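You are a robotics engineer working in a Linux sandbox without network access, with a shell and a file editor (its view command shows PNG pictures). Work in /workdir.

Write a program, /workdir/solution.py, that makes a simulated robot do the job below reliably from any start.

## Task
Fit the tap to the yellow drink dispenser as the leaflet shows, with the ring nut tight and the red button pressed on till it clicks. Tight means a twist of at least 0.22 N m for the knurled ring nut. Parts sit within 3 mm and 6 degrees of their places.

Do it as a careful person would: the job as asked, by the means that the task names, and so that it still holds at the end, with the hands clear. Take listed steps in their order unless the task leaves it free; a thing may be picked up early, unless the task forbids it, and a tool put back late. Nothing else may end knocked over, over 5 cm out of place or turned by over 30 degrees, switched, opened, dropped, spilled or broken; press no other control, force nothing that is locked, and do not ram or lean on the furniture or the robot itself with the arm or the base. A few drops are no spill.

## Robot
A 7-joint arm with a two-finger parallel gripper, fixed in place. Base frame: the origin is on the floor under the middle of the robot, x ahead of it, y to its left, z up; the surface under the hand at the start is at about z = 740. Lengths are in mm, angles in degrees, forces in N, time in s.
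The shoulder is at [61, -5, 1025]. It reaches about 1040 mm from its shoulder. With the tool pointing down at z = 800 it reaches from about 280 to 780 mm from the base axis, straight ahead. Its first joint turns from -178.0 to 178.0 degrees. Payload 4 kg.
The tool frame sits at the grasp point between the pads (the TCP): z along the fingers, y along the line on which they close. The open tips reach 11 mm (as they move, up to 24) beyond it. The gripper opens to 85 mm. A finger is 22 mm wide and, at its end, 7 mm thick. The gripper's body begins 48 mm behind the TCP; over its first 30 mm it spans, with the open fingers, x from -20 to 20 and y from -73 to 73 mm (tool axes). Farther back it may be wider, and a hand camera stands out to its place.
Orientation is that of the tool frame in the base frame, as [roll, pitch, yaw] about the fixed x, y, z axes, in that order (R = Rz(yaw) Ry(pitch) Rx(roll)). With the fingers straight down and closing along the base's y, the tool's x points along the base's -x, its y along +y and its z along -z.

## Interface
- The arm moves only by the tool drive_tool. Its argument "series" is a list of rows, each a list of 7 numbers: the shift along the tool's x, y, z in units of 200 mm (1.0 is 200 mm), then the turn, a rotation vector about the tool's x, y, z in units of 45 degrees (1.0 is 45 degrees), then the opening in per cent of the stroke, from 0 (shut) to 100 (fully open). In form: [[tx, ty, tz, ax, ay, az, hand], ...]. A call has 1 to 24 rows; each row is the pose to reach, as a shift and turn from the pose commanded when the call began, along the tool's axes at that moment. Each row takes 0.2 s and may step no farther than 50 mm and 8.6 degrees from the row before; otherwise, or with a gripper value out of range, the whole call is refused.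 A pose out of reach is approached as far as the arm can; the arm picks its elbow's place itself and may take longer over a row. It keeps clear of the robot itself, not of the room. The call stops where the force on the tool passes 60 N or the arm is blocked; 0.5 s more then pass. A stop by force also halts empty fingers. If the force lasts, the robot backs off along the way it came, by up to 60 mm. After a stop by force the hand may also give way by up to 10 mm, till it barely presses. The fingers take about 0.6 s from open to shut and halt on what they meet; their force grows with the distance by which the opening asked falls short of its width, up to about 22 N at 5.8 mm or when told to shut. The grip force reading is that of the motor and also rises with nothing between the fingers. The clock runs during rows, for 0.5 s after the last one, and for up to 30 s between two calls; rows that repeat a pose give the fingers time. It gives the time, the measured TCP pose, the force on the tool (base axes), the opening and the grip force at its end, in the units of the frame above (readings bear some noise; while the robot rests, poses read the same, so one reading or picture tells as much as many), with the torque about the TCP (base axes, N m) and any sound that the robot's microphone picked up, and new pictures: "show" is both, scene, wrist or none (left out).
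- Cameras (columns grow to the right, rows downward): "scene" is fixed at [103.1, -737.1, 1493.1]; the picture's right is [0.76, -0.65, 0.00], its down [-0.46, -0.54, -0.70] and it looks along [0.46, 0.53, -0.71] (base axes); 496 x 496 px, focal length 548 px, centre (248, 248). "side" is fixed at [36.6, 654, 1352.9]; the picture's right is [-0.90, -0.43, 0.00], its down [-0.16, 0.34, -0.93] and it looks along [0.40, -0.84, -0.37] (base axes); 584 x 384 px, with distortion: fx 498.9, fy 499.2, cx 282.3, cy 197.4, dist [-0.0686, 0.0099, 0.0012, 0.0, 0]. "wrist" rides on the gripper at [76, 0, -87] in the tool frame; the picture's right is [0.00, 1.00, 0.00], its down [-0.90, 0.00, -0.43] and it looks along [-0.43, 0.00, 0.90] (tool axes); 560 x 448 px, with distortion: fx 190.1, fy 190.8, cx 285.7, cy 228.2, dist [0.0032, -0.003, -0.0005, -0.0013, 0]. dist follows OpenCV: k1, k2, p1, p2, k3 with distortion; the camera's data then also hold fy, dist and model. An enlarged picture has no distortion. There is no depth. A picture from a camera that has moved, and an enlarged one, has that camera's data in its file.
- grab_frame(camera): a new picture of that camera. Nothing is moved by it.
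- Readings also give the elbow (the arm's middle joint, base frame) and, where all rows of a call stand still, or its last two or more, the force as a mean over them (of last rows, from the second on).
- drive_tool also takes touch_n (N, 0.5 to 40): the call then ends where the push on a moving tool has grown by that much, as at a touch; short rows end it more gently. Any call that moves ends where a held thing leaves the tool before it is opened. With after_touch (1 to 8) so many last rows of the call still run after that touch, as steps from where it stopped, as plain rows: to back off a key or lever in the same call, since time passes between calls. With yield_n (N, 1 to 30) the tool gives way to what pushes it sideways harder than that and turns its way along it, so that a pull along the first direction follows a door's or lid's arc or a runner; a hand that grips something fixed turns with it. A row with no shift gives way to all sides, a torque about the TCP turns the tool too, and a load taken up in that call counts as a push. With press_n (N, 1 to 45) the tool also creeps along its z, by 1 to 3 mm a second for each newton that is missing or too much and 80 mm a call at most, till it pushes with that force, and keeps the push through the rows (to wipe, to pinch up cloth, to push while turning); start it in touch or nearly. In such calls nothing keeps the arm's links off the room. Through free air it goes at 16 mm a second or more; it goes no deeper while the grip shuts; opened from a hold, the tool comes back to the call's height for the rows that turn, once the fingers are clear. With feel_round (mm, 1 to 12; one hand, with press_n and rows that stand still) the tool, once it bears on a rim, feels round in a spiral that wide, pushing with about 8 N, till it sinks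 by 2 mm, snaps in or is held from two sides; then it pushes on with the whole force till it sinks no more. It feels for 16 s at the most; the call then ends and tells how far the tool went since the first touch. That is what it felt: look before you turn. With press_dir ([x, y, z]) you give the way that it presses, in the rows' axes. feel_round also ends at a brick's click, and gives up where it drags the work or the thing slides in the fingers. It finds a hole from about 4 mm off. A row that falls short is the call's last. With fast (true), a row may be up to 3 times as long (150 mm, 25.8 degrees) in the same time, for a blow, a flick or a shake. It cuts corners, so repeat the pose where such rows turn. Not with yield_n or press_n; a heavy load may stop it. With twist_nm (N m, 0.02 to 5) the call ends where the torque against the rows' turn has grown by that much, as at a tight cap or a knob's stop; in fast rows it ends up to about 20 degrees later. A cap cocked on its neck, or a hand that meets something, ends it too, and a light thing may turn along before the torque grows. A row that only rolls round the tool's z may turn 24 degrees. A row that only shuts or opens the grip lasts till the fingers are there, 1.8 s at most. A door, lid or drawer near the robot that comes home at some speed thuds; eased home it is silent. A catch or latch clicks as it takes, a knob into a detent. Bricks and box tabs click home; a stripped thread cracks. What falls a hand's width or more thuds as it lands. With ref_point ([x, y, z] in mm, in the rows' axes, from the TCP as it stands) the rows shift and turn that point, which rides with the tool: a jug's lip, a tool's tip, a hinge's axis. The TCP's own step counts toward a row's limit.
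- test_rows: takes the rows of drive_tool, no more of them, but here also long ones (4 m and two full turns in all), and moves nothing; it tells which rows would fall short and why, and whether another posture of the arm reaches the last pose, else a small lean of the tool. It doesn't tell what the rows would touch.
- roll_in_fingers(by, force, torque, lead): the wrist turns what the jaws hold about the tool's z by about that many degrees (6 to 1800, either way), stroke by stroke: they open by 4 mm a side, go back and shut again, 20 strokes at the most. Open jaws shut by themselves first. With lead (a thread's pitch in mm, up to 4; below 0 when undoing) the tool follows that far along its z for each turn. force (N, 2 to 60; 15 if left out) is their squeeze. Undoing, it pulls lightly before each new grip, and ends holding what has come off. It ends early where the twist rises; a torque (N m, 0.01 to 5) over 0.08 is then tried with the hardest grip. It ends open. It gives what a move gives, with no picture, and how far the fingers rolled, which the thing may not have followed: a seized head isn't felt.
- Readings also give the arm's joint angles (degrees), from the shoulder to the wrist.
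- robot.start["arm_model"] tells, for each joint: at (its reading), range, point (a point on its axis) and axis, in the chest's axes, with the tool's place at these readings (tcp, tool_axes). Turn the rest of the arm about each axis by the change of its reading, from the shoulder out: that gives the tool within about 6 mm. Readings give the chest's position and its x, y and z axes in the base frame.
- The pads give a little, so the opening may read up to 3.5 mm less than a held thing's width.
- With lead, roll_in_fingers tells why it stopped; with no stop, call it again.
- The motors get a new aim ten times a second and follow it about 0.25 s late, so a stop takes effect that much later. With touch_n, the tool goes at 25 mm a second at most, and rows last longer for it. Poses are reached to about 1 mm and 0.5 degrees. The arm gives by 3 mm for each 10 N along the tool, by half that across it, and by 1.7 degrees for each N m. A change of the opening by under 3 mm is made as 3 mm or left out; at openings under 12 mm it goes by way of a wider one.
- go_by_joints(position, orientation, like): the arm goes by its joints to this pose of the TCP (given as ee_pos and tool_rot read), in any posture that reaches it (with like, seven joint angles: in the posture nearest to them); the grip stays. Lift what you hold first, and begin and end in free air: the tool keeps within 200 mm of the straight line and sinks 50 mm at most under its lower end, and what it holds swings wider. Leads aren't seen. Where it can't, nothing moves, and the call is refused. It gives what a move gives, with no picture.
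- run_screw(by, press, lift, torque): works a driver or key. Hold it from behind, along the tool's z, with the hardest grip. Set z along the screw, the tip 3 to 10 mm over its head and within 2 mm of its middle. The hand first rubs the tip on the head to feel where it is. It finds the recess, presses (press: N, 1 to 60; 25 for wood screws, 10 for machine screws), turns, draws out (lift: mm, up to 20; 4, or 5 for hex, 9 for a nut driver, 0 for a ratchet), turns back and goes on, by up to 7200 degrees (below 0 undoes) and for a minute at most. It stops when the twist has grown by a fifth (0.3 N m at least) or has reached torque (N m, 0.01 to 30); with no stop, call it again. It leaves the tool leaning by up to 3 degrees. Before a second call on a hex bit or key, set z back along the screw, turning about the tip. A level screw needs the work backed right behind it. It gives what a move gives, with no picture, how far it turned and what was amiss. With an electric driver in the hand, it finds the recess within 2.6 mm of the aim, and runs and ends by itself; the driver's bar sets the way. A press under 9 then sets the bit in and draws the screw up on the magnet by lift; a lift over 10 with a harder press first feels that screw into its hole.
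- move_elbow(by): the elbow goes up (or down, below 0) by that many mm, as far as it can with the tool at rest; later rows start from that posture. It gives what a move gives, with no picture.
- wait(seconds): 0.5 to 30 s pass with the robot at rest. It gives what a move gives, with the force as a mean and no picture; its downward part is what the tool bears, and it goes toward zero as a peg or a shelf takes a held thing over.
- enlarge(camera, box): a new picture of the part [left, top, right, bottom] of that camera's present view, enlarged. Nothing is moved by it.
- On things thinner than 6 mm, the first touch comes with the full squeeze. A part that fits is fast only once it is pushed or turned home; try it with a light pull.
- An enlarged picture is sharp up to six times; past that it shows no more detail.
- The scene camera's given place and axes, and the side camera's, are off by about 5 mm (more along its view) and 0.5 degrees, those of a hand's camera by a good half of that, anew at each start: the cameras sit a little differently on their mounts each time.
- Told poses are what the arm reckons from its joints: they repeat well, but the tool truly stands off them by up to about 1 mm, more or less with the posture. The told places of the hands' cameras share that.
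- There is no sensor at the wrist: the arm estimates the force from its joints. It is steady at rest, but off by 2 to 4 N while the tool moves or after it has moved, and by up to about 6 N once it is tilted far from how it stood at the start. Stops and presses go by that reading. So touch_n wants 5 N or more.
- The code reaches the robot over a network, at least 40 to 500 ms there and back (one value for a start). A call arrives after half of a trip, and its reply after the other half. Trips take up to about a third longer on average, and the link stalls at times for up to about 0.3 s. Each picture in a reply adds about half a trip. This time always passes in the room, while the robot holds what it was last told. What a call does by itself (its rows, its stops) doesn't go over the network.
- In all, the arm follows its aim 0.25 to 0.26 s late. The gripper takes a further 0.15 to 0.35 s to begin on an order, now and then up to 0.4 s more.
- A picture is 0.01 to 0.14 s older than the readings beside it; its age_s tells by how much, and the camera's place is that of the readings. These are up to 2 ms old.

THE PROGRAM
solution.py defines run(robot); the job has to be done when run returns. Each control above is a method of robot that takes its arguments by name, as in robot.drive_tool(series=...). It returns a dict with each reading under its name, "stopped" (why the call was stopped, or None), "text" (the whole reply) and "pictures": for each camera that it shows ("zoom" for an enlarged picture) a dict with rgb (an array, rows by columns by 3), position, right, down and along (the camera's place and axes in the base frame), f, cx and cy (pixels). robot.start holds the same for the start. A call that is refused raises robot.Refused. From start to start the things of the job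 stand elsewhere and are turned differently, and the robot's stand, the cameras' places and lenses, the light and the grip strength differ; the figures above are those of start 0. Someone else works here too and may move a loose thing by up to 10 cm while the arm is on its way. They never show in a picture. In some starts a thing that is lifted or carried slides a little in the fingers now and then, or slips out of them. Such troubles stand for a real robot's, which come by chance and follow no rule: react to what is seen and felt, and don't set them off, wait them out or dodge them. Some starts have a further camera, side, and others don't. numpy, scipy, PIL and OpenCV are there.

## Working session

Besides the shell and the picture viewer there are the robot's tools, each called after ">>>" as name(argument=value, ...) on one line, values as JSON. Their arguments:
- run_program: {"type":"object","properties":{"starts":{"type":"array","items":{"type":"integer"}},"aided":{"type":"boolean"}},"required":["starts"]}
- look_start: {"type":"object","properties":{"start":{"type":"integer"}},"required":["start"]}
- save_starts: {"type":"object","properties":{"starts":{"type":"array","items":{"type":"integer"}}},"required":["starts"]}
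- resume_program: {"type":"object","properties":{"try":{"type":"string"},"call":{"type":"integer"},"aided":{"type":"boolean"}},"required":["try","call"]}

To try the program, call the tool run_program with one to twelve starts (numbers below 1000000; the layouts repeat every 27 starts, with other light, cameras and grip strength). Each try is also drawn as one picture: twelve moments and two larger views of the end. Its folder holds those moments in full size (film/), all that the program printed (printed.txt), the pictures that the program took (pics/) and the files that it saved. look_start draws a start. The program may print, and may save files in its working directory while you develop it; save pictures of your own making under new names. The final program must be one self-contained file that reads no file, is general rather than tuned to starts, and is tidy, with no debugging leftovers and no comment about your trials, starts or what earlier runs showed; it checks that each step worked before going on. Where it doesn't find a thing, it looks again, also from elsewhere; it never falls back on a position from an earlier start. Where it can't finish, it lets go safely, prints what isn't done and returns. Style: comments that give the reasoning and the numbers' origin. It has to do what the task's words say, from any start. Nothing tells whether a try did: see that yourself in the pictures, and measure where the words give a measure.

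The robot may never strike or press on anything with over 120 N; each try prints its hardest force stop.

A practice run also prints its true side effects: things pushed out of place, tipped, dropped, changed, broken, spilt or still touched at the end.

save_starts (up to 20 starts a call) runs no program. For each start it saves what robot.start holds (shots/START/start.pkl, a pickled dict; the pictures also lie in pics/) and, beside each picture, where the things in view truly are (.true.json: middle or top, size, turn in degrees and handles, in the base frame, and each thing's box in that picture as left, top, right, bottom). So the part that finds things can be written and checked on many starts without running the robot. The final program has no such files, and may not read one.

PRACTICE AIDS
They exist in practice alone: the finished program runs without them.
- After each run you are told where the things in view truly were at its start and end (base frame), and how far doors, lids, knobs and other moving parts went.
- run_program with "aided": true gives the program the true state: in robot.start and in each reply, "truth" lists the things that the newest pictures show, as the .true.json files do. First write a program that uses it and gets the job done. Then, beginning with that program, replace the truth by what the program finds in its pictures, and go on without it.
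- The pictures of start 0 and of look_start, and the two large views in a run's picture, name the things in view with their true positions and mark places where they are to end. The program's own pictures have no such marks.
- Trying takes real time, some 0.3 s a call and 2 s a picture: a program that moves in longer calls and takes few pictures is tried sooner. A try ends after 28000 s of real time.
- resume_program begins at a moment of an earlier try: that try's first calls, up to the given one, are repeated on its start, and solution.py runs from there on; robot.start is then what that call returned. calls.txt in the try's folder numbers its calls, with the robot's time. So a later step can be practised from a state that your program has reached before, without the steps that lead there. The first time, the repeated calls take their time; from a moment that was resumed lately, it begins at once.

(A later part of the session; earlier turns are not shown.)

```bash
cd /workdir; cat src/30_view.py src/40_arm.py
```

```text
# ---------------------------------------------------------------------------------------------------- pictures

class View:
    """A picture with its camera. mount is the camera's error: a shift and a turn along its own axes."""

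    def __init__(self, picture, mount=np.zeros(6), blockers=()):
        self.rgb = picture['rgb'].astype(np.float32)
        self.size = np.array(self.rgb.shape[1::-1])
        self.focal = np.array([picture['f'], picture.get('fy', picture['f'])])
        self.centre = np.array([picture['cx'], picture['cy']])
        axes = np.array([picture['right'], picture['down'], picture['along']]).T
        self.told = np.array(picture['position']), Rotation.from_matrix(axes).as_matrix()
        self.remount(mount)
        self.fields = {}
        self.free = np.ones(self.rgb.shape[:2], np.uint8)
        for corners in blockers:  # convex bodies in front of everything else: the fingers
            cv2.fillConvexPoly(self.free, cv2.convexHull(self.project(corners).astype(np.int32)), 0)

    def remount(self, mount):
        place, axes = self.told
        self.eye, self.axes = place + axes @ mount[:3], axes @ turn(mount[3:])

    def project(self, points):
        v = (points - self.eye) @ self.axes
        return self.centre + self.focal * v[..., :2] / np.maximum(v[..., 2:], 1)

    def at_height(self, pixels, z):
        """Where the rays through these pixels come down to the height z."""
        pixels = np.asarray(pixels, float)
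        rays = np.concatenate([(pixels - self.centre) / self.focal, np.ones_like(pixels[..., :1])], -1) @ self.axes.T
        return self.eye + rays * (z - self.eye[2]) / np.minimum(rays[..., 2:], -0.05)

    def scale(self, point):
        """Pixels for each mm at this point."""
        return self.focal[0] / max((point - self.eye) @ self.axes[:, 2], 20)

    def sees(self, points):
        pixels = self.project(points)
        inside = np.all((pixels > 2) & (pixels < self.size - 3), axis=-1)
        u, v = np.clip(pixels, 0, self.size - 1).astype(int).T
        return inside & (self.free[v, u] > 0)

    def sample(self, image, points):
        u, v = np.clip(self.project(points) + 0.5, 0, self.size - 1).astype(int).T
        return image[v, u]

    def field(self, blur, sharp=False):
        """Each pixel's edge as a vector at twice the gradient's angle, so that either polarity counts alike
        and clutter averages to nothing. Its length saturates at 1, or, if sharp, peaks on the very edge."""
        key = round(blur, 1), sharp
        if key not in self.fields:
            # The logarithm makes an edge count by its contrast, in shade as in light.
            image = cv2.GaussianBlur(np.log(self.rgb + 20), (0, 0), key[0])
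            gx, gy = (cv2.Scharr(image, -1, *d) * (key[0] + 0.7) / 32 for d in ((1, 0), (0, 1)))
            xx, yy, xy = (gx * gx).mean(2), (gy * gy).mean(2), (gx * gy).mean(2)
            power = xx + yy
            floor = 3 * np.median(power) + 0.012 ** 2  # well above this camera's grain
            divisor = (power + floor) ** (0.75 if sharp else 1)
            self.fields[key] = np.dstack([(xx - yy) / divisor, 2 * xy / divisor]).astype(np.float32)
        return self.fields[key]

    def normals(self, points, directions):
        """The pixels of edge points, and the field that an edge through each of them would have."""
        pixels = self.project(points)
        tx, ty = (self.project(points + 0.1 * directions) - pixels).T
        return pixels, np.c_[ty * ty - tx * tx, -2 * tx * ty] / (tx * tx + ty * ty + 1e-9)[:, None]

    def agreement(self, outline, pose, blur, sharp=False):
        """How well an outline at this pose lies on edges: 1 at best, 0 by chance."""
        if len(outline[0]) < 10:
            return 0.0
        pixels, wanted = self.normals(placed(pose, outline[0]), outline[1] @ pose[1].T)
        field = self.field(blur, sharp)
        values = sum(map_coordinates(field[..., k], pixels.T[::-1], order=1) * wanted[:, k] for k in (0, 1))
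        # Any straight edge matches an outline's long lines, so the short ones across them have to show as well.
        across = values[wanted @ wanted.mean(0) < 0]
        return values.mean() if sharp or not len(across) else min(values.mean(), across.mean() + 0.25)


def sweep(view, shape, axes, z, near=None, within=np.inf, count=1, blur=0.3):
    """The best (score, pose) of a shape with these axes and its origin at the height z, anywhere in the view."""
    width, height = view.size
    # Within a tile the changing line of sight shifts the shape's top and foot by 1 mm at most.
    tile = int(np.clip(4 * view.focal[0] / np.ptp(shape.points @ axes[2]), 60, 140))
    scores = np.full((height, width), -1, np.float32)
    lift = axes @ shape.middle
    places = view.at_height(np.dstack(np.meshgrid(np.arange(width), np.arange(height))), z + lift[2]) - lift
    allowed = np.linalg.norm(places[..., :2] - (0 if near is None else near[:2]), axis=-1) <= within
    field = view.field(max(0.7, blur * view.scale(places[height // 2, width // 2])))
    field = np.pad(field * view.free[..., None], ((height, height), (height, height), (0, 0)))
    for top in range(0, height, tile):
        for left in range(0, width, tile):
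            rows, columns = np.nonzero(allowed[top:top + tile, left:left + tile])
            if not len(rows):
                continue
            low = np.array([left + columns.min(), top + rows.min()])
            high = np.array([left + columns.max(), top + rows.max()]) + 1
            middle = (low + high) // 2
            place = places[middle[1], middle[0]]
            eye = np.linalg.solve(axes, view.eye - place)
            points, directions = (np.vstack(p) for p in zip(*(s.edges(eye, 1.5) for s in shape.solids)))
            keep = shape.visible(points, eye)
            at, wanted = view.normals(points[keep] @ axes.T + place, directions[keep] @ axes.T)
            at = np.round(at - middle).astype(int)
            reach = np.abs(at).max(initial=0)
            if view.scale(place) < 0.5 or not 0 < reach <= height:
                continue
            kernel = np.zeros((2 * reach + 1, 2 * reach + 1, 2), np.float32)
            np.add.at(kernel, (at[:, 1] + reach, at[:, 0] + reach), wanted / len(at))
            (u0, v0), (u1, v1) = low + height - reach, high + height + reach
            scores[low[1]:high[1], low[0]:high[0]] = cv2.matchTemplate(field[v0:v1, u0:u1], kernel, cv2.TM_CCORR)
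    scores[~allowed] = -1
    peaks = np.argwhere((scores == maximum_filter(scores, 15)) & (scores > 0))
    peaks = sorted(peaks, key=lambda p: -scores[p[0], p[1]])[:count]
    return [(float(scores[v, u]), (places[v, u], axes)) for v, u in peaks]


def best_of(found):
    """The best of several (score, pose)."""
    return max(found, key=lambda f: f[0], default=(0, None))


def fit(views, shape, pose, shifts, turns=(), blurs=(0.6, 0.3, 0.13)):
    """Move a pose till the shape's outline lies on the edges, from coarse to fine; gives (score, pose).

    shifts and turns are the ways in which it may move (vectors in mm, rotation vectors in degrees), each as
    long as it takes to move the outline by about 1 mm. blurs are in mm."""
    ways = np.array([np.r_[s, 0, 0, 0] for s in shifts] + [np.r_[0, 0, 0, t] for t in turns])

    def moved(amounts):
        change = amounts @ ways
        axes = turn(change[3:]) @ pose[1] if len(turns) else pose[1]
        return pose[0] + (pose[1] - axes) @ shape.middle + change[:3], axes

    for blur in blurs:
        seen = [(v, shape.outline(pose, v, 1.0), max(0.7, blur * v.scale(pose[0]))) for v in views]
        simplex = np.vstack([np.zeros(len(ways)), np.eye(len(ways)) * blur])
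        best = minimize(lambda a: -sum(v.agreement(outline, moved(a), b, True) for v, outline, b in seen), simplex[0],
                        method='Nelder-Mead', options=dict(initial_simplex=simplex, xatol=0.01, fatol=1, maxfev=400))
        pose = moved(best.x)
    return float(np.mean([v.agreement(outline, pose, b) for v, outline, b in seen])), pose


def free_shifts(view, point):
    """Shifts across the line of sight and along it; the latter shows only in the size, so it is longer."""
    ray = unit(point - view.eye)
    across = unit(np.cross(ray, view.axes[:, 1]))
    return across, np.cross(ray, across), 6 * ray


# ---------------------------------------------------------------------------------------------------- the arm

def tip(opening):
    """How far the fingertips reach beyond the TCP. They swing on an arc; measured by touching the table."""
    return np.interp(opening, (15, 27, 36, 50, 65, 85), (23.9, 23.5, 22.7, 20.3, 17.7, 11))


def hand_boxes(opening):
    """The hand as boxes [low corner, high corner] in the tool frame: pads, links and palm, then wrist and camera."""
    y, z = opening / 2, tip(opening)
    finger = np.array([[(-11, y, z - 38), (11, y + 7.5, z)], [(-15, y, -50), (15, y + 32, z - 36)]])
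    body = [[(-20, -73, -90), (20, 73, -48)], [(-46, -46, -320), (46, 46, -68)], [(40, -28, -125), (104, 28, -66)]]
    return np.concatenate([finger, np.sort(finger * [1, -1, 1], axis=1), body])


def corners(box):
    return np.array([(x, y, z) for x in box[:, 0] for y in box[:, 1] for z in box[:, 2]])


def box_skin(box):
    """Points about 8 mm apart on a box's faces."""
    points = np.stack(np.meshgrid(*(np.linspace(a, b, int((b - a) / 8) + 2) for a, b in box.T)), -1).reshape(-1, 3)
    return points[np.any((points == box[0]) | (points == box[1]), axis=1)]


def box_gap(pose, boxes, points):
    """How far boxes that stand at this pose stay from these points; below 0 if they would meet them."""
    local = (points - pose[0]) @ pose[1]
    gaps = np.array([np.maximum(low - local, local - high) for low, high in boxes])
    return (np.linalg.norm(np.maximum(gaps, 0), axis=2) + np.minimum(gaps.max(2), 0)).min(initial=100)


def pointing_down(yaw):
    """The tool's axes with the fingers straight down and the camera on the side of this heading."""
    return turn(Z * yaw) @ np.diag([1.0, -1, -1])


class Arm:
    """The arm with its hand and hand camera."""
    CAMERA = np.array([76.0, 0, -87])  # the camera's told place in the tool frame
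    UPPER, FORE, WRIST = 420.8, 314.5, 309.5  # from shoulder to elbow, to wrist, to TCP, by the arm's model
    REACH = 724  # the wrist gets 735 from the shoulder; the rest keeps the elbow bent
    BEND = 112  # the wrist bends by 117 at most
    TWIST = 158  # the last joint ends at 175, and close to that the tool drifts off its line

    def __init__(self, robot):
        self.robot, start = robot, robot.start
        self.shoulder = np.array(start['chest position']) + np.array(start['arm_model']['point'][0]) * [1, 1, 0]
        self.drift = np.zeros(3)  # the camera's told place is steadier than the TCP's, so it corrects that
        self.mount = np.zeros(6)
        self.opening, self.clicked = 85, False
        self.read(start)
        self.aim = self.pose
        self.lens = View(start['pictures']['wrist'])
        self.camera_axes = self.pose[1].T @ self.lens.axes

    def read(self, reply):
        self.reply = reply
        self.pose = (np.array(reply['ee_pos']) + self.drift,
                     Rotation.from_euler('xyz', reply['tool_rot'], degrees=True).as_matrix())
        self.width, self.grip_force = reply['gripper_width'], reply['grasp_force']
        self.clicked |= any(line.startswith('heard') and ('snap' in line or 'click' in line)
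                            for line in reply['text'].splitlines())

    def polar(self, pose):
        """A pose as the arm meets it: azimuth, radius, height, the last joint's twist, and two angles of lean."""
        away = pose[0] - self.shoulder
        axes = turn(-Z * heading(away)) @ pose[1]
        lean = swing(-Z, axes[:, 2])
        return np.array([heading(away), np.hypot(*away[:2]), pose[0][2], heading(turn(-lean) @ axes[:, 0]), *lean[:2]])

    def posture(self, pose):
        """For this pose, with the elbow up: the wrist's place from the shoulder, and the forearm's direction."""
        wrist = pose[0] - self.WRIST * pose[1][:, 2] - self.shoulder
        distance = np.linalg.norm(wrist)
        dip = np.arccos(np.clip((distance ** 2 + self.FORE ** 2 - self.UPPER ** 2) / (2 * distance * self.FORE), -1, 1))
        return wrist, turn(unit(np.cross(Z, wrist)) * np.degrees(dip)) @ wrist

    def reaches(self, pose):
        wrist, forearm = self.posture(pose)
        return np.linalg.norm(wrist) <= self.REACH and between(forearm, pose[1][:, 2]) <= self.BEND

    def suits(self, pose):
        """Whether the arm can take this pose with its elbow up and every joint short of its end."""
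        (x, _, z), (wrist, forearm) = pose[1].T, self.posture(pose)
        hinge = unit(np.cross(forearm, z))
        last = heading([x @ np.cross(z, hinge), x @ hinge])
        # The elbow is folded fully at 243, and the wrist has to bend downward, or the forearm would flip over.
        return (np.linalg.norm(wrist) > 270 and self.reaches(pose) and hinge @ unit(np.cross(Z, wrist)) > 0.1
                and max(abs(last), abs(self.polar(pose)[3])) <= self.TWIST)

    def comes_down_to(self, pose, height):
        """Whether the arm can come straight down to this pose from this height."""
        over = self.from_polar(*self.polar(raised(pose, height - pose[0][2])))
        return self.suits(pose) and self.reaches(raised(pose, 20)) and self.suits(over)

    def from_polar(self, azimuth, radius, z, twist, sideways=0, inward=0):
        """The pose with these figures. If it is out of reach the fingers lean outward, which draws the wrist in."""
        place = self.shoulder * [1, 1, 0] + radius * level(azimuth) + Z * z
        for extra in np.arange(0, 40, 0.5):
            pose = place, turn(Z * azimuth) @ turn([sideways, inward - extra, 0]) @ pointing_down(twist)
            if self.reaches(pose):
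                break
        return pose

    def leg(self, start, goal, step):
        """Poses from start to goal, round the base and never through the last joint's end."""
        a, b = self.polar(start), self.polar(goal)
        count = 1
        while count < 300:
            path = [start] + [self.from_polar(*(a + (b - a) * k / count)) for k in range(1, count + 1)]
            # A row may turn by 8.6 degrees at most.
            excess = max(max(np.linalg.norm(q[0] - p[0]) / step, np.linalg.norm(turn_from(p[1], q[1])) / 8.3)
                         for p, q in zip(path, path[1:]))
            if excess <= 1:
                return path[1:]
            count = int(np.ceil(count * excess))
        raise Trouble('a place is out of reach')

    def move(self, *goals, step=45, **options):
        """Go through these poses. False if something stopped the tool on the way."""
        path = [self.aim]
        for goal in goals:
            path += self.leg(path[-1], goal, step)
        path = path[1:] + path[-1:]  # a last row at rest lets the arm catch up
        for first in range(0, len(path), 20):  # 20 rows stay under half a turn
            poses = path[first:first + 20]
            place, axes = self.aim
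            rows = [[*(p - place) @ axes / 200, *turn_from(axes, a) @ axes / 45, self.opening / 0.85] for p, a in poses]
            self.read(self.robot.drive_tool(series=np.array(rows).tolist(), **options))
            if self.reply['stopped'] or 'out of reach' in self.reply['text']:
                self.aim = self.pose
                return False
            self.aim = poses[-1]
        return True

    def shift(self, vector, **options):
        return self.move((self.aim[0] + vector, self.aim[1]), **options)

    def settle(self, goal):
        """The joints stick by about half a millimetre, so go on until the readings agree."""
        for _ in range(4):
            if not self.move(goal):
                break
            # What the robot aims at isn't told, so part of each miss is put down to that.
            miss, tilt = self.pose[0] - goal[0], turn_from(goal[1], self.pose[1])
            self.aim = goal[0] + 0.5 * miss, turn(0.5 * tilt) @ goal[1]
            if np.linalg.norm(miss[:2]) < 0.4 and abs(miss[2]) < 0.8:
                break

    def feel(self, goal, force=6, step=3):
        """Go gently toward a pose. True if the tool met something on the way."""
        return not self.move(goal, step=step, touch_n=force)

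    def travel(self, goal, height):
        """Up to this height, across, and down to the goal. False if something stopped the tool."""
        ends = [(np.array([*p[:2], max(p[2], height)]), axes) for p, axes in (self.aim, goal)]
        return self.move(*ends, goal)

    def grip(self, opening):
        self.opening = opening
        self.read(self.robot.drive_tool(series=[[0, 0, 0, 0, 0, 0, opening / 0.85]] * 2))

    def unfold(self, goal):
        """Go to a pose with the elbow up and the forearm untwisted, so that the last joint reads the twist."""
        self.shift(Z * max(0, goal[0][2] - self.aim[0][2]))
        azimuth, _, _, twist = self.polar(goal)[:4]
        try:
            self.read(self.robot.go_by_joints(
                position=goal[0].tolist(), like=[azimuth, 15, 0, 80, 0, 85, twist],
                orientation=Rotation.from_matrix(goal[1]).as_euler('xyz', degrees=True).tolist()))
            self.aim = self.pose
        except self.robot.Refused:
            self.move(goal)

    def look(self, point, span, blockers=()):
        """An enlarged view round a point, span mm wide there. Things behind the blockers are left out."""
        place, axes = self.pose
        lens = self.lens
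        lens.eye, lens.axes = place + axes @ self.CAMERA, axes @ self.camera_axes
        half = np.clip(span * lens.scale(point) / lens.size[0], 1 / 6, 1) * lens.size / 2
        middle = np.clip(lens.project(point), half, lens.size - half)
        box = np.round(np.r_[middle - half, middle + half]).astype(int).tolist()
        picture = self.robot.enlarge(camera='wrist', box=box)['pictures']['zoom']
        change = picture['position'] - lens.eye
        self.drift = self.drift + change
        self.pose, self.aim = (place + change, axes), (self.aim[0] + change, self.aim[1])
        fingers = [placed(self.pose, corners(box)) for box in hand_boxes(self.width)[:5]]
        return View(picture, self.mount, fingers + list(blockers))

    def above(self, point, z, twist=0, back=40):
        """A pose at the height z for a look at this point, which lies back mm ahead of the TCP, on the camera's side."""
        axes = pointing_down(heading(point - self.shoulder) + twist)
        azimuth, radius, _, twist = self.polar((point - back * axes[:, 0], axes))[:4]
        # Nearer than 300 the arm meets itself; farther than 640 the hand would come over the leaflet.
        return self.from_polar(azimuth, np.clip(radius, 300, 640), z, twist)
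```

```bash
cd /workdir; cat src/50_bench.py
```

```text
# ---------------------------------------------------------------------------------------------------- the bench

def yellowness(view):
    """About 0.42 on the dispenser's band, under 0.3 on wood and near 0.1 on white."""
    r, g, b = np.moveaxis(cv2.GaussianBlur(view.rgb, (0, 0), 1.2), 2, 0)
    return (g - b) / (r + 15) * (r > g)


def yellow_middle(view, z):
    """The middle of the yellow band, taken to be at the height z, or None."""
    yellow = yellowness(view)
    points = view.at_height(np.argwhere(yellow > max(0.3, 0.75 * np.percentile(yellow, 99.7)))[:, ::-1], z)
    if len(points) < 100:
        return None
    # The leaflet's drawings are yellow too, but small.
    middle = np.median(points, axis=0)
    points = points[np.linalg.norm(points - middle, axis=1) < 140]
    return points.mean(0) if len(points) > 1500 * view.scale(middle) ** 2 else None


def band_side(view, top):
    """How much yellower the band is than the white round a stub at top, and the stub's pose that shows it."""
    band = np.array([(x, y, DECK) for x in range(BAND[0] + 5, BAND[1], 4) for y in (-52, -46, -40, 40, 46, 52)])
    white = np.array([(x, y, DECK) for x in range(BAND[1] + 2, 44, 4) for y in range(-52, 53, 8)])
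    yellow = yellowness(view)
    poses = [(top, turn(Z * yaw)) for yaw in range(0, 360, 2)]
    return best_of([(view.sample(yellow, placed(p, band)).mean() - view.sample(yellow, placed(p, white)).mean(), p)
                    for p in poses])


class Bench:
    """What is known of the table: the dispenser, the parts on it, and the loose things."""

    def __init__(self, arm):
        self.arm = arm
        self.top = 740 - FLOOR  # the stub's height; a guess until it has been touched
        self.stub = None  # the pose of its top, with x toward the ribs
        self.fitted = {}  # the height, from that top, of each part that is on
        self.loose = {}  # the pose of each loose thing
        self.upset = set()  # the parts that need not stand upright any more
        self.leads = []  # places where the part that is wanted only seemed to be
        self.white = np.ones(3)  # what the hand camera makes of white

    @property
    def safe(self):
        """A height at which the hand passes over the tap with the stem, the longest part, hanging from it."""
        return self.top + 88

    # The dispenser

    def tap_solids(self):
        return [*STUB.solids, *(s.moved(height) for part, height in self.fitted.items() for s in part.shape.solids)]

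    def tap_points(self):
        return placed(self.stub, Shape(*self.tap_solids()).points)

    def find_dispenser(self):
        """Find the yellow band, first with the scene camera and else from above, then the stub next to it."""
        arm = self.arm
        seen = yellow_middle(View(arm.robot.grab_frame(camera='scene')['pictures']['scene']), self.top - 80)
        spots = [arm.shoulder * [1, 1, 0] + 520 * level(azimuth) for azimuth in (-45, 0, 45, -90, 90)]
        tap = Shape(*(solid for solid in self.tap_solids() if solid.axes[2, 2] == 1))  # no nozzle
        for spot in ([] if seen is None else [seen]) + spots:
            spot[2] = self.top + DECK
            arm.unfold(arm.above(spot, self.top + 180))
            band = yellow_middle(arm.look(spot, 900), spot[2])
            if band is None:
                continue
            arm.move(arm.above(band, self.top + 180))
            view = arm.look(band, 440)
            found = []
            for score, (place, _) in sweep(view, tap, np.eye(3), self.top, band, 160, count=8):
                contrast, pose = band_side(view, place)
                found.append((score + 2 * contrast, pose))
            for _, self.stub in sorted(found, key=lambda f: -f[0])[:2]:
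                if self.measure_stub(arm.look(self.stub[0], 130), within=10):
                    return
        raise Trouble('the dispenser is not to be seen')

    def measure_stub(self, view, within=6):
        """Bring the stub's pose up to date from this view. False if it isn't near where it was."""
        tap = Shape(*self.tap_solids())
        # The fitted parts help to find the stub, but they have play on it, so the stub alone is measured.
        bare = tap if STEM_PART in self.fitted else Shape(tap.solids[0], hidden_by=tap.solids[1:])
        score, pose = best_of([fit([view], bare, start, (X, Y), blurs=(0.3, 0.13))
                               for _, start in sweep(view, tap, self.stub[1], self.top, self.stub[0], within)])
        if score < 0.4:
            return False
        # The band's edge is square to the ribs and much longer than they are, so it tells the heading best.
        edge = np.array([(BAND[1], y, DECK) for y in np.arange(-46, 47)])
        edge = edge[view.sees(placed(pose, edge))]
        outline, blur = (edge, np.tile(Y, (len(edge), 1))), max(0.7, 0.4 * view.scale(pose[0]))
        turned = max([(pose[0], turn(Z * angle) @ pose[1]) for angle in np.arange(-25, 25, 0.25)],
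                     key=lambda p: view.agreement(outline, p, blur, sharp=True))
        self.stub = turned if view.agreement(outline, turned, blur) > 0.4 else pose
        return True

    def on_stub(self, views, part):
        """The pose of a part that all these views show on the stub, home or not, or None."""
        found = []
        for height in np.arange(part.seat, part.entry + 3, 4):
            shape = Shape(*part.core.solids, hidden_by=[solid.moved(-height) for solid in self.tap_solids()])
            _, pose = fit(views, shape, raised(self.stub, height), (X, Y, Z * 2), blurs=(1.0, 0.5, 0.25))
            if np.linalg.norm((pose[0] - self.stub[0])[:2]) < 2.5 and abs(pose[0][2] - self.top - height) < 3:
                found.append((min(view.agreement(shape.outline(pose, view, 1), pose, 0.25 * view.scale(pose[0]))
                                  for view in views), pose))
        score, pose = best_of(found)
        self.scores = found  # DEV
        if score > 0.5:  # 0.65 to 0.9 if it is there, and under 0.4 if not
            return self.aim_nozzle(views[-1], pose) if part is SPOUT_PART else pose
        return None

    def sight(self, view):
        """Where a view shows the bare stub's top, along the camera's own axes, or None."""
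        place, axes = self.stub
        # So long as the camera's error isn't known, the stub may seem 10 mm too high or too low.
        starts = [start for off in (-7, 0, 7) for _, start in sweep(view, STUB, axes, self.top + off, place, 14)]
        score, pose = best_of([fit([view], STUB, start, free_shifts(view, place), blurs=(0.3, 0.13)) for start in starts])
        return (pose[0] - view.eye) @ view.axes if score > 0.45 else None

    def touch_stub(self):
        """Pictures can't tell a low camera from a high stub, so the shut fingers feel its height. False if it's gone."""
        arm = self.arm
        arm.opening = 60
        arm.move((self.stub[0] + Z * 45, pointing_down(heading(self.stub[0] - arm.shoulder))))
        view = arm.look(self.stub[0] - Z * 15, 110)
        sight = self.sight(view)
        if sight is None:
            return False
        place = np.array([*placed((view.eye, view.axes), sight)[:2], self.top])
        arm.grip(0)
        touched = arm.feel((place + Z * 10, arm.aim[1]))
        if touched:
            self.top = place[2] = arm.pose[0][2] - tip(0)
            self.stub = place, self.stub[1]
        arm.move((place + Z * 42, arm.aim[1]))
        arm.grip(60)
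        return touched

    def calibrate(self):
        """Find how the hand camera truly sits: from every side it must show the stub in one and the same place.

        False if it doesn't, as when the dispenser is moved meanwhile."""
        arm, place, views = self.arm, self.stub[0], []
        # Twist of the hand, and the stub's place from the TCP: where parts are held, where the stub is
        # measured later, and far off, which tells a turn of the camera from a shift.
        for twist, ahead, below in ((0, 0, 42), (120, 0, 42), (60, 62, 48), (0, 40, 170), (-60, 62, 48), (-120, 0, 42)):
            axes = pointing_down(heading(place - arm.shoulder) + twist)
            arm.move((place - axes @ (ahead, 0, below), axes))
            views.append(arm.look(place - Z * 15, 90))

        def misses(unknowns):
            """In units of their scatter: 0.3 mm across the view, and 0.3 % along it, where sights are 0.5 % long."""
            rows = []
            for view, sight in sights:
                view.remount(unknowns[:6])
                due = (np.array([*unknowns[6:], self.top]) - view.eye) @ view.axes
                ratio = due[2] / sight[2]
                rows.append([*(due - sight * ratio)[:2] / 0.3, (ratio - 0.995) / 0.003])
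            return np.array(rows)

        best = np.r_[arm.mount, place[:2]]
        for _ in range(2):
            sights = [(view, sight) for view in views if (sight := self.sight(view)) is not None]
            if len(sights) < 5:
                return False
            # The mount is told to about 4 mm and 0.3 degrees.
            best = least_squares(lambda unknowns: np.r_[misses(unknowns).ravel(), unknowns[:3] / 4, unknowns[3:6] / 0.3],
                                 best, loss='soft_l1', f_scale=2).x
            if np.sum(np.abs(misses(best)).max(1) < 5) < 5:
                return False
        arm.mount, self.stub = best[:6], (np.array([*best[6:], self.top]), self.stub[1])
        deck = np.array([(x, y, DECK) for x in range(-24, 40, 4) for y in (-36, -30, 30, 36)])
        colours = np.vstack([view.sample(view.rgb, placed(self.stub, deck)) for view in views])
        colours = colours[colours.max(1) <= min(245, np.median(colours.max(1)))]  # glare has no colour
        self.white = np.median(colours / colours[:, 1:2], axis=0) if len(colours) else self.white
        return self.measure_stub(arm.look(self.stub[0] - Z * 20, 130), within=2)

    # The loose things

    def obstacles(self, but):
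        """Points on all that is known to stand on the table, but one part."""
        return np.vstack([placed(self.stub, box_skin(box)) for box in DISPENSER] + [self.tap_points()[::4]]
                         + [placed(pose, part.shape.points[::4]) for part, pose in self.loose.items() if part is not but])

    def board_points(self, view, point):
        """Points on the wooden board near this point."""
        grid = np.array([(point[0] + x, point[1] + y, self.top + FLOOR + BOARD)
                         for x in range(-45, 46, 3) for y in range(-45, 46, 3)])
        grid = grid[view.sees(grid)]
        r, g, b = (view.sample(cv2.blur(view.rgb, (5, 5)), grid) / self.white).T
        return grid[(r > 1.3 * b) & (r < 1.6 * g)]

    def on_deck(self, point):
        return point[2] > self.top + DECK - 30

    def levels(self, point):
        """The heights of what a part near this point may rest on: the dispenser, or the table and the board."""
        return self.top + np.array([DECK] if self.on_deck(point) else [FLOOR, FLOOR + BOARD])

    def look_down(self, point, span):
        """A view round a point, without what the dispenser and its tap hide there."""
        boxes = [box for box in DISPENSER if self.top + box[1, 2] > self.levels(point)[0] + 5]
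        return self.arm.look(point, span, [placed(self.stub, corners(box)) for box in boxes] + [self.tap_points()])

    def tint(self, colour, view):
        """The name of a colour. The exposure changes from view to view, so darkness is judged within the view."""
        r, g, b = colour / self.white
        if r > 1.6 * g:
            return 'red'
        if b > 1.45 * r:
            return 'blue'
        if g < 0.55 * np.median(view.rgb[..., 1][view.free > 0]):
            return 'black'
        return 'wood' if r > 1.25 * b else 'plain'

    def aim_nozzle(self, view, pose):
        """A spout's pose, turned about its axis till the nozzle is blue and the strips beside it are not.

        Edges alone would be misled by the stripe of glare along the nozzle."""
        def blueness(points):
            r, _, b = (view.sample(view.rgb, points) / self.white + 5).T
            return np.mean(np.where(view.sees(points), np.clip(np.log(b / r), 0, 0.5), 0.25))

        def match(turned):
            line = placed(turned, np.array([(x, 0, 10) for x in range(26, 44)]))
            aside = unit(np.cross(turned[1][:, 0], line[9] - view.eye))
            inside, outside = (np.vstack([line + aside * y, line - aside * y]) for y in (5, 8.5))
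            return 2 * blueness(inside) - blueness(outside)

        return max([(pose[0], pose[1] @ turn(Z * spin)) for spin in range(0, 360, 2)], key=match)

    def candidates(self, view, part, tilt, near, within, but):
        """Rough poses, the likeliest first, where a part at this tilt shows its outline and its colour."""
        # Neighbouring attitudes are 12 degrees apart, which is 4 mm at a part's end; the blur bridges that.
        count = max(1, round(30 * np.sin(np.radians(tilt))))
        blur, found = 0.6 if count > 1 else 0.4, []
        for yaw in np.arange(count) * 360 / count:
            axes = turn(Z * yaw) @ turn(Y * tilt)
            z = self.levels(near).mean() - (part.core.points @ axes[2]).min()
            for _, pose in sweep(view, part.core, axes, z, near - axes @ part.core.middle, within, 5, blur):
                outline = part.core.outline(pose, view, 1.5)
                found.append((view.agreement(outline, pose, max(0.7, blur * view.scale(near))), pose))
        # Seen from above, the holes of other parts pass for the colourless ones.
        others = [*but] + [other.middle(pose) for other, pose in self.loose.items()
                           if 'plain' in part.tints and other not in (part, STEM_PART, HOLDER_PART)]
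        for score, pose in sorted(found, key=lambda f: -f[0])[:60]:
            pixel, scale = view.project(part.middle(pose)), view.scale(pose[0])
            if (score > 0.25 and all(np.linalg.norm(pixel - view.project(other)) > 14 * scale for other in others)
                    and view.sees(placed(pose, part.core.points)).mean() > 0.75
                    and self.tint(part.core.colour(pose, view), view) in part.tints):
                yield self.aim_nozzle(view, pose) if part is SPOUT_PART else pose

    def rest(self, views, part, pose, z):
        """The best (score, pose) of a part that is seen near this pose, keeps its tilt, and rests at the height z."""
        ray = part.middle(pose) - views[0].eye
        start = pose[0] + ray * (z - part.foot(pose)) / ray[2], pose[1]
        turns = [Z * 2.5] * bool(part is SPOUT_PART or abs(pose[1][2, 2]) < 0.999)
        return fit(views, part.shape, start, (X, Y), turns, blurs=(1.0, 0.5, 0.25, 0.13))

    def prop(self, views, part, pose):
        """The best (score, pose) of a part that is seen near this pose and may lean on something."""
        score, pose = fit(views, part.shape, pose, (X, Y, Z * 2), [pose[1][:, k] * 4 for k in (0, 1)], (1.0, 0.5, 0.25))
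        if part.reversible and pose[1][2, 2] < 0:
            pose = part.turned_over(pose)
        if part is not SPOUT_PART:
            pose = pose[0], turn(Z * heading(pose[1][:, 2])) @ turn(Y * between(pose[1][:, 2], Z))  # with a level y
        return score - 0.05, pose  # with more freedom anything fits a little better

    def spot(self, views, part, point, within=np.inf, but=()):
        """The pose of a part in views round this point, or None. It takes two views to tell how far a part leans."""
        found, levels = [], self.levels(point)[-1:] if part is HOLDER_PART else self.levels(point)
        for tilt in (0,) + part.falls * (part in self.upset):
            score, pose = best_of([self.rest(views, part, pose, z) for view in views
                                   for pose in islice(self.candidates(view, part, tilt, point, within, but), 3)
                                   for z in levels])
            found.append((score - 0.02 * (tilt > 0), pose))
            if pose and tilt and len(views) > 1:
                found.append(self.prop(views, part, pose))
        score, pose = best_of(found)
        self.scores = found  # DEV
        return pose if score > part.likeness + 0.06 * (part not in self.upset) else None

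    def follow(self, view, part):
        """The pose of a part in a close view, if it still lies as it did within 15 mm of where it was, or None.

        From so near its size also tells the board from the table, more surely than two far views do."""
        place, axes = pose = self.loose[part]
        starts = sweep(view, part.core, axes, place[2], place, 15, count=2, blur=0.5)
        heights = {round(z, 1) for z in (part.foot(pose), *self.levels(place))}
        score, pose = best_of([self.rest([view], part, start, z) for _, start in starts for z in heights])
        return pose if score > part.likeness else None

    def take_stock(self, view, point, but=None):
        """Note the loose things in a view round this point. One that isn't seen is still avoided where it was."""
        for part in (SPOUT_PART, BUTTON_PART, SEAL_PART, NUT_PART, HOLDER_PART, STEM_PART):
            if part in self.fitted or part is but:
                continue
            known = part.middle(self.loose[part]) if part in self.loose else None
            pose = self.spot([view], part, known, 15) if known is not None and view.sees(known[None])[0] else None
            pose = pose or self.spot([view], part, point)
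            if pose:
                self.loose[part] = pose

    def look_over(self, point, aside=0, span=340):
        """A view round this point. It is aslant, since from straight above the lamp glares on the parts and the stem
        is a mere disc, and it is from the side away from what would hide things, or aside from that."""
        arm = self.arm
        hider = self.stub[0] if self.on_deck(point) else placed(self.stub, -85 * X)
        away = wrap(heading(point - hider) - heading(point - arm.shoulder))
        arm.opening = 85
        arm.travel(arm.above(point, self.safe + 12, np.clip(away, -110, 110) + aside, back=-70), self.safe)
        return self.look_down(point, span)

    def spots(self):
        """Points whose views together cover the table within reach."""
        arm = self.arm
        azimuth = heading(self.stub[0] - arm.shoulder)
        return [arm.shoulder * [1, 1, 0] + radius * level(azimuth + np.degrees(along / radius)) + Z * (self.top + FLOOR)
                for radius in (450, 680) for along in range(-570, 571, 190)]

    def survey(self):
        """Look over the table, outward from what has been found, until every part has been seen."""
        spots = self.spots()
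        while spots and any(part not in self.loose for part in PARTS):
            middle = np.mean([self.stub[0]] + [pose[0] for pose in self.loose.values()], axis=0)
            spot = spots.pop(np.argmin([np.linalg.norm(spot - middle) for spot in spots]))
            self.take_stock(self.look_over(spot), spot)

    def confirm(self, part, pose):
        """Measure a part that seems to be at this pose from two sides, and note it. False if it isn't there.

        A drawing on the leaflet, or a chance likeness, doesn't fit both views at once."""
        point = part.middle(pose)
        views = [self.look_over(point, aside, 150) for aside in range(-45, 46, 45 if part in self.upset else 90)]
        found = self.spot([v for v in views if v.sees(placed(pose, part.core.points)).mean() > 0.5], part, point, 25)
        if found:
            # The nut looks the same either way up, so which way it lies is kept from what was known.
            inverted = part is NUT_PART and between(found[1][:, 2], pose[1][:, 2]) > 120
            # Whatever else was noted in this very place was a mistake.
            self.loose = {p: at for p, at in self.loose.items() if np.linalg.norm(p.middle(at) - part.middle(found)) > 15}
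            self.loose[part] = part.turned_over(found) if inverted else found
        return bool(found)

    def search(self, part, near):
        """Make sure of a part's place. If it isn't where it was, look for it outward from there or from this point."""
        known = self.loose.pop(part, None)
        if known and self.confirm(part, known):
            return
        near = part.middle(known) if known else near
        self.upset.add(part)
        deck = placed(self.stub, np.array([(-30, -30, DECK), (-30, 30, DECK)]))  # the tap hides a strip from each side
        below = np.array([*near[:2], self.top + FLOOR])
        spots = sorted([*deck, below, *self.spots()], key=lambda spot: np.linalg.norm(spot - near))
        for aside in (0, 40):
            for spot in spots:
                view = self.look_over(spot, aside)
                for _ in range(3):
                    pose = self.spot([view], part, spot, but=self.leads)
                    if not pose:
                        break
                    if self.confirm(part, pose):
                        return
                    self.leads.append(part.middle(pose))
            self.leads = []
        raise Trouble(f'the {part.name} is not to be seen')
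```

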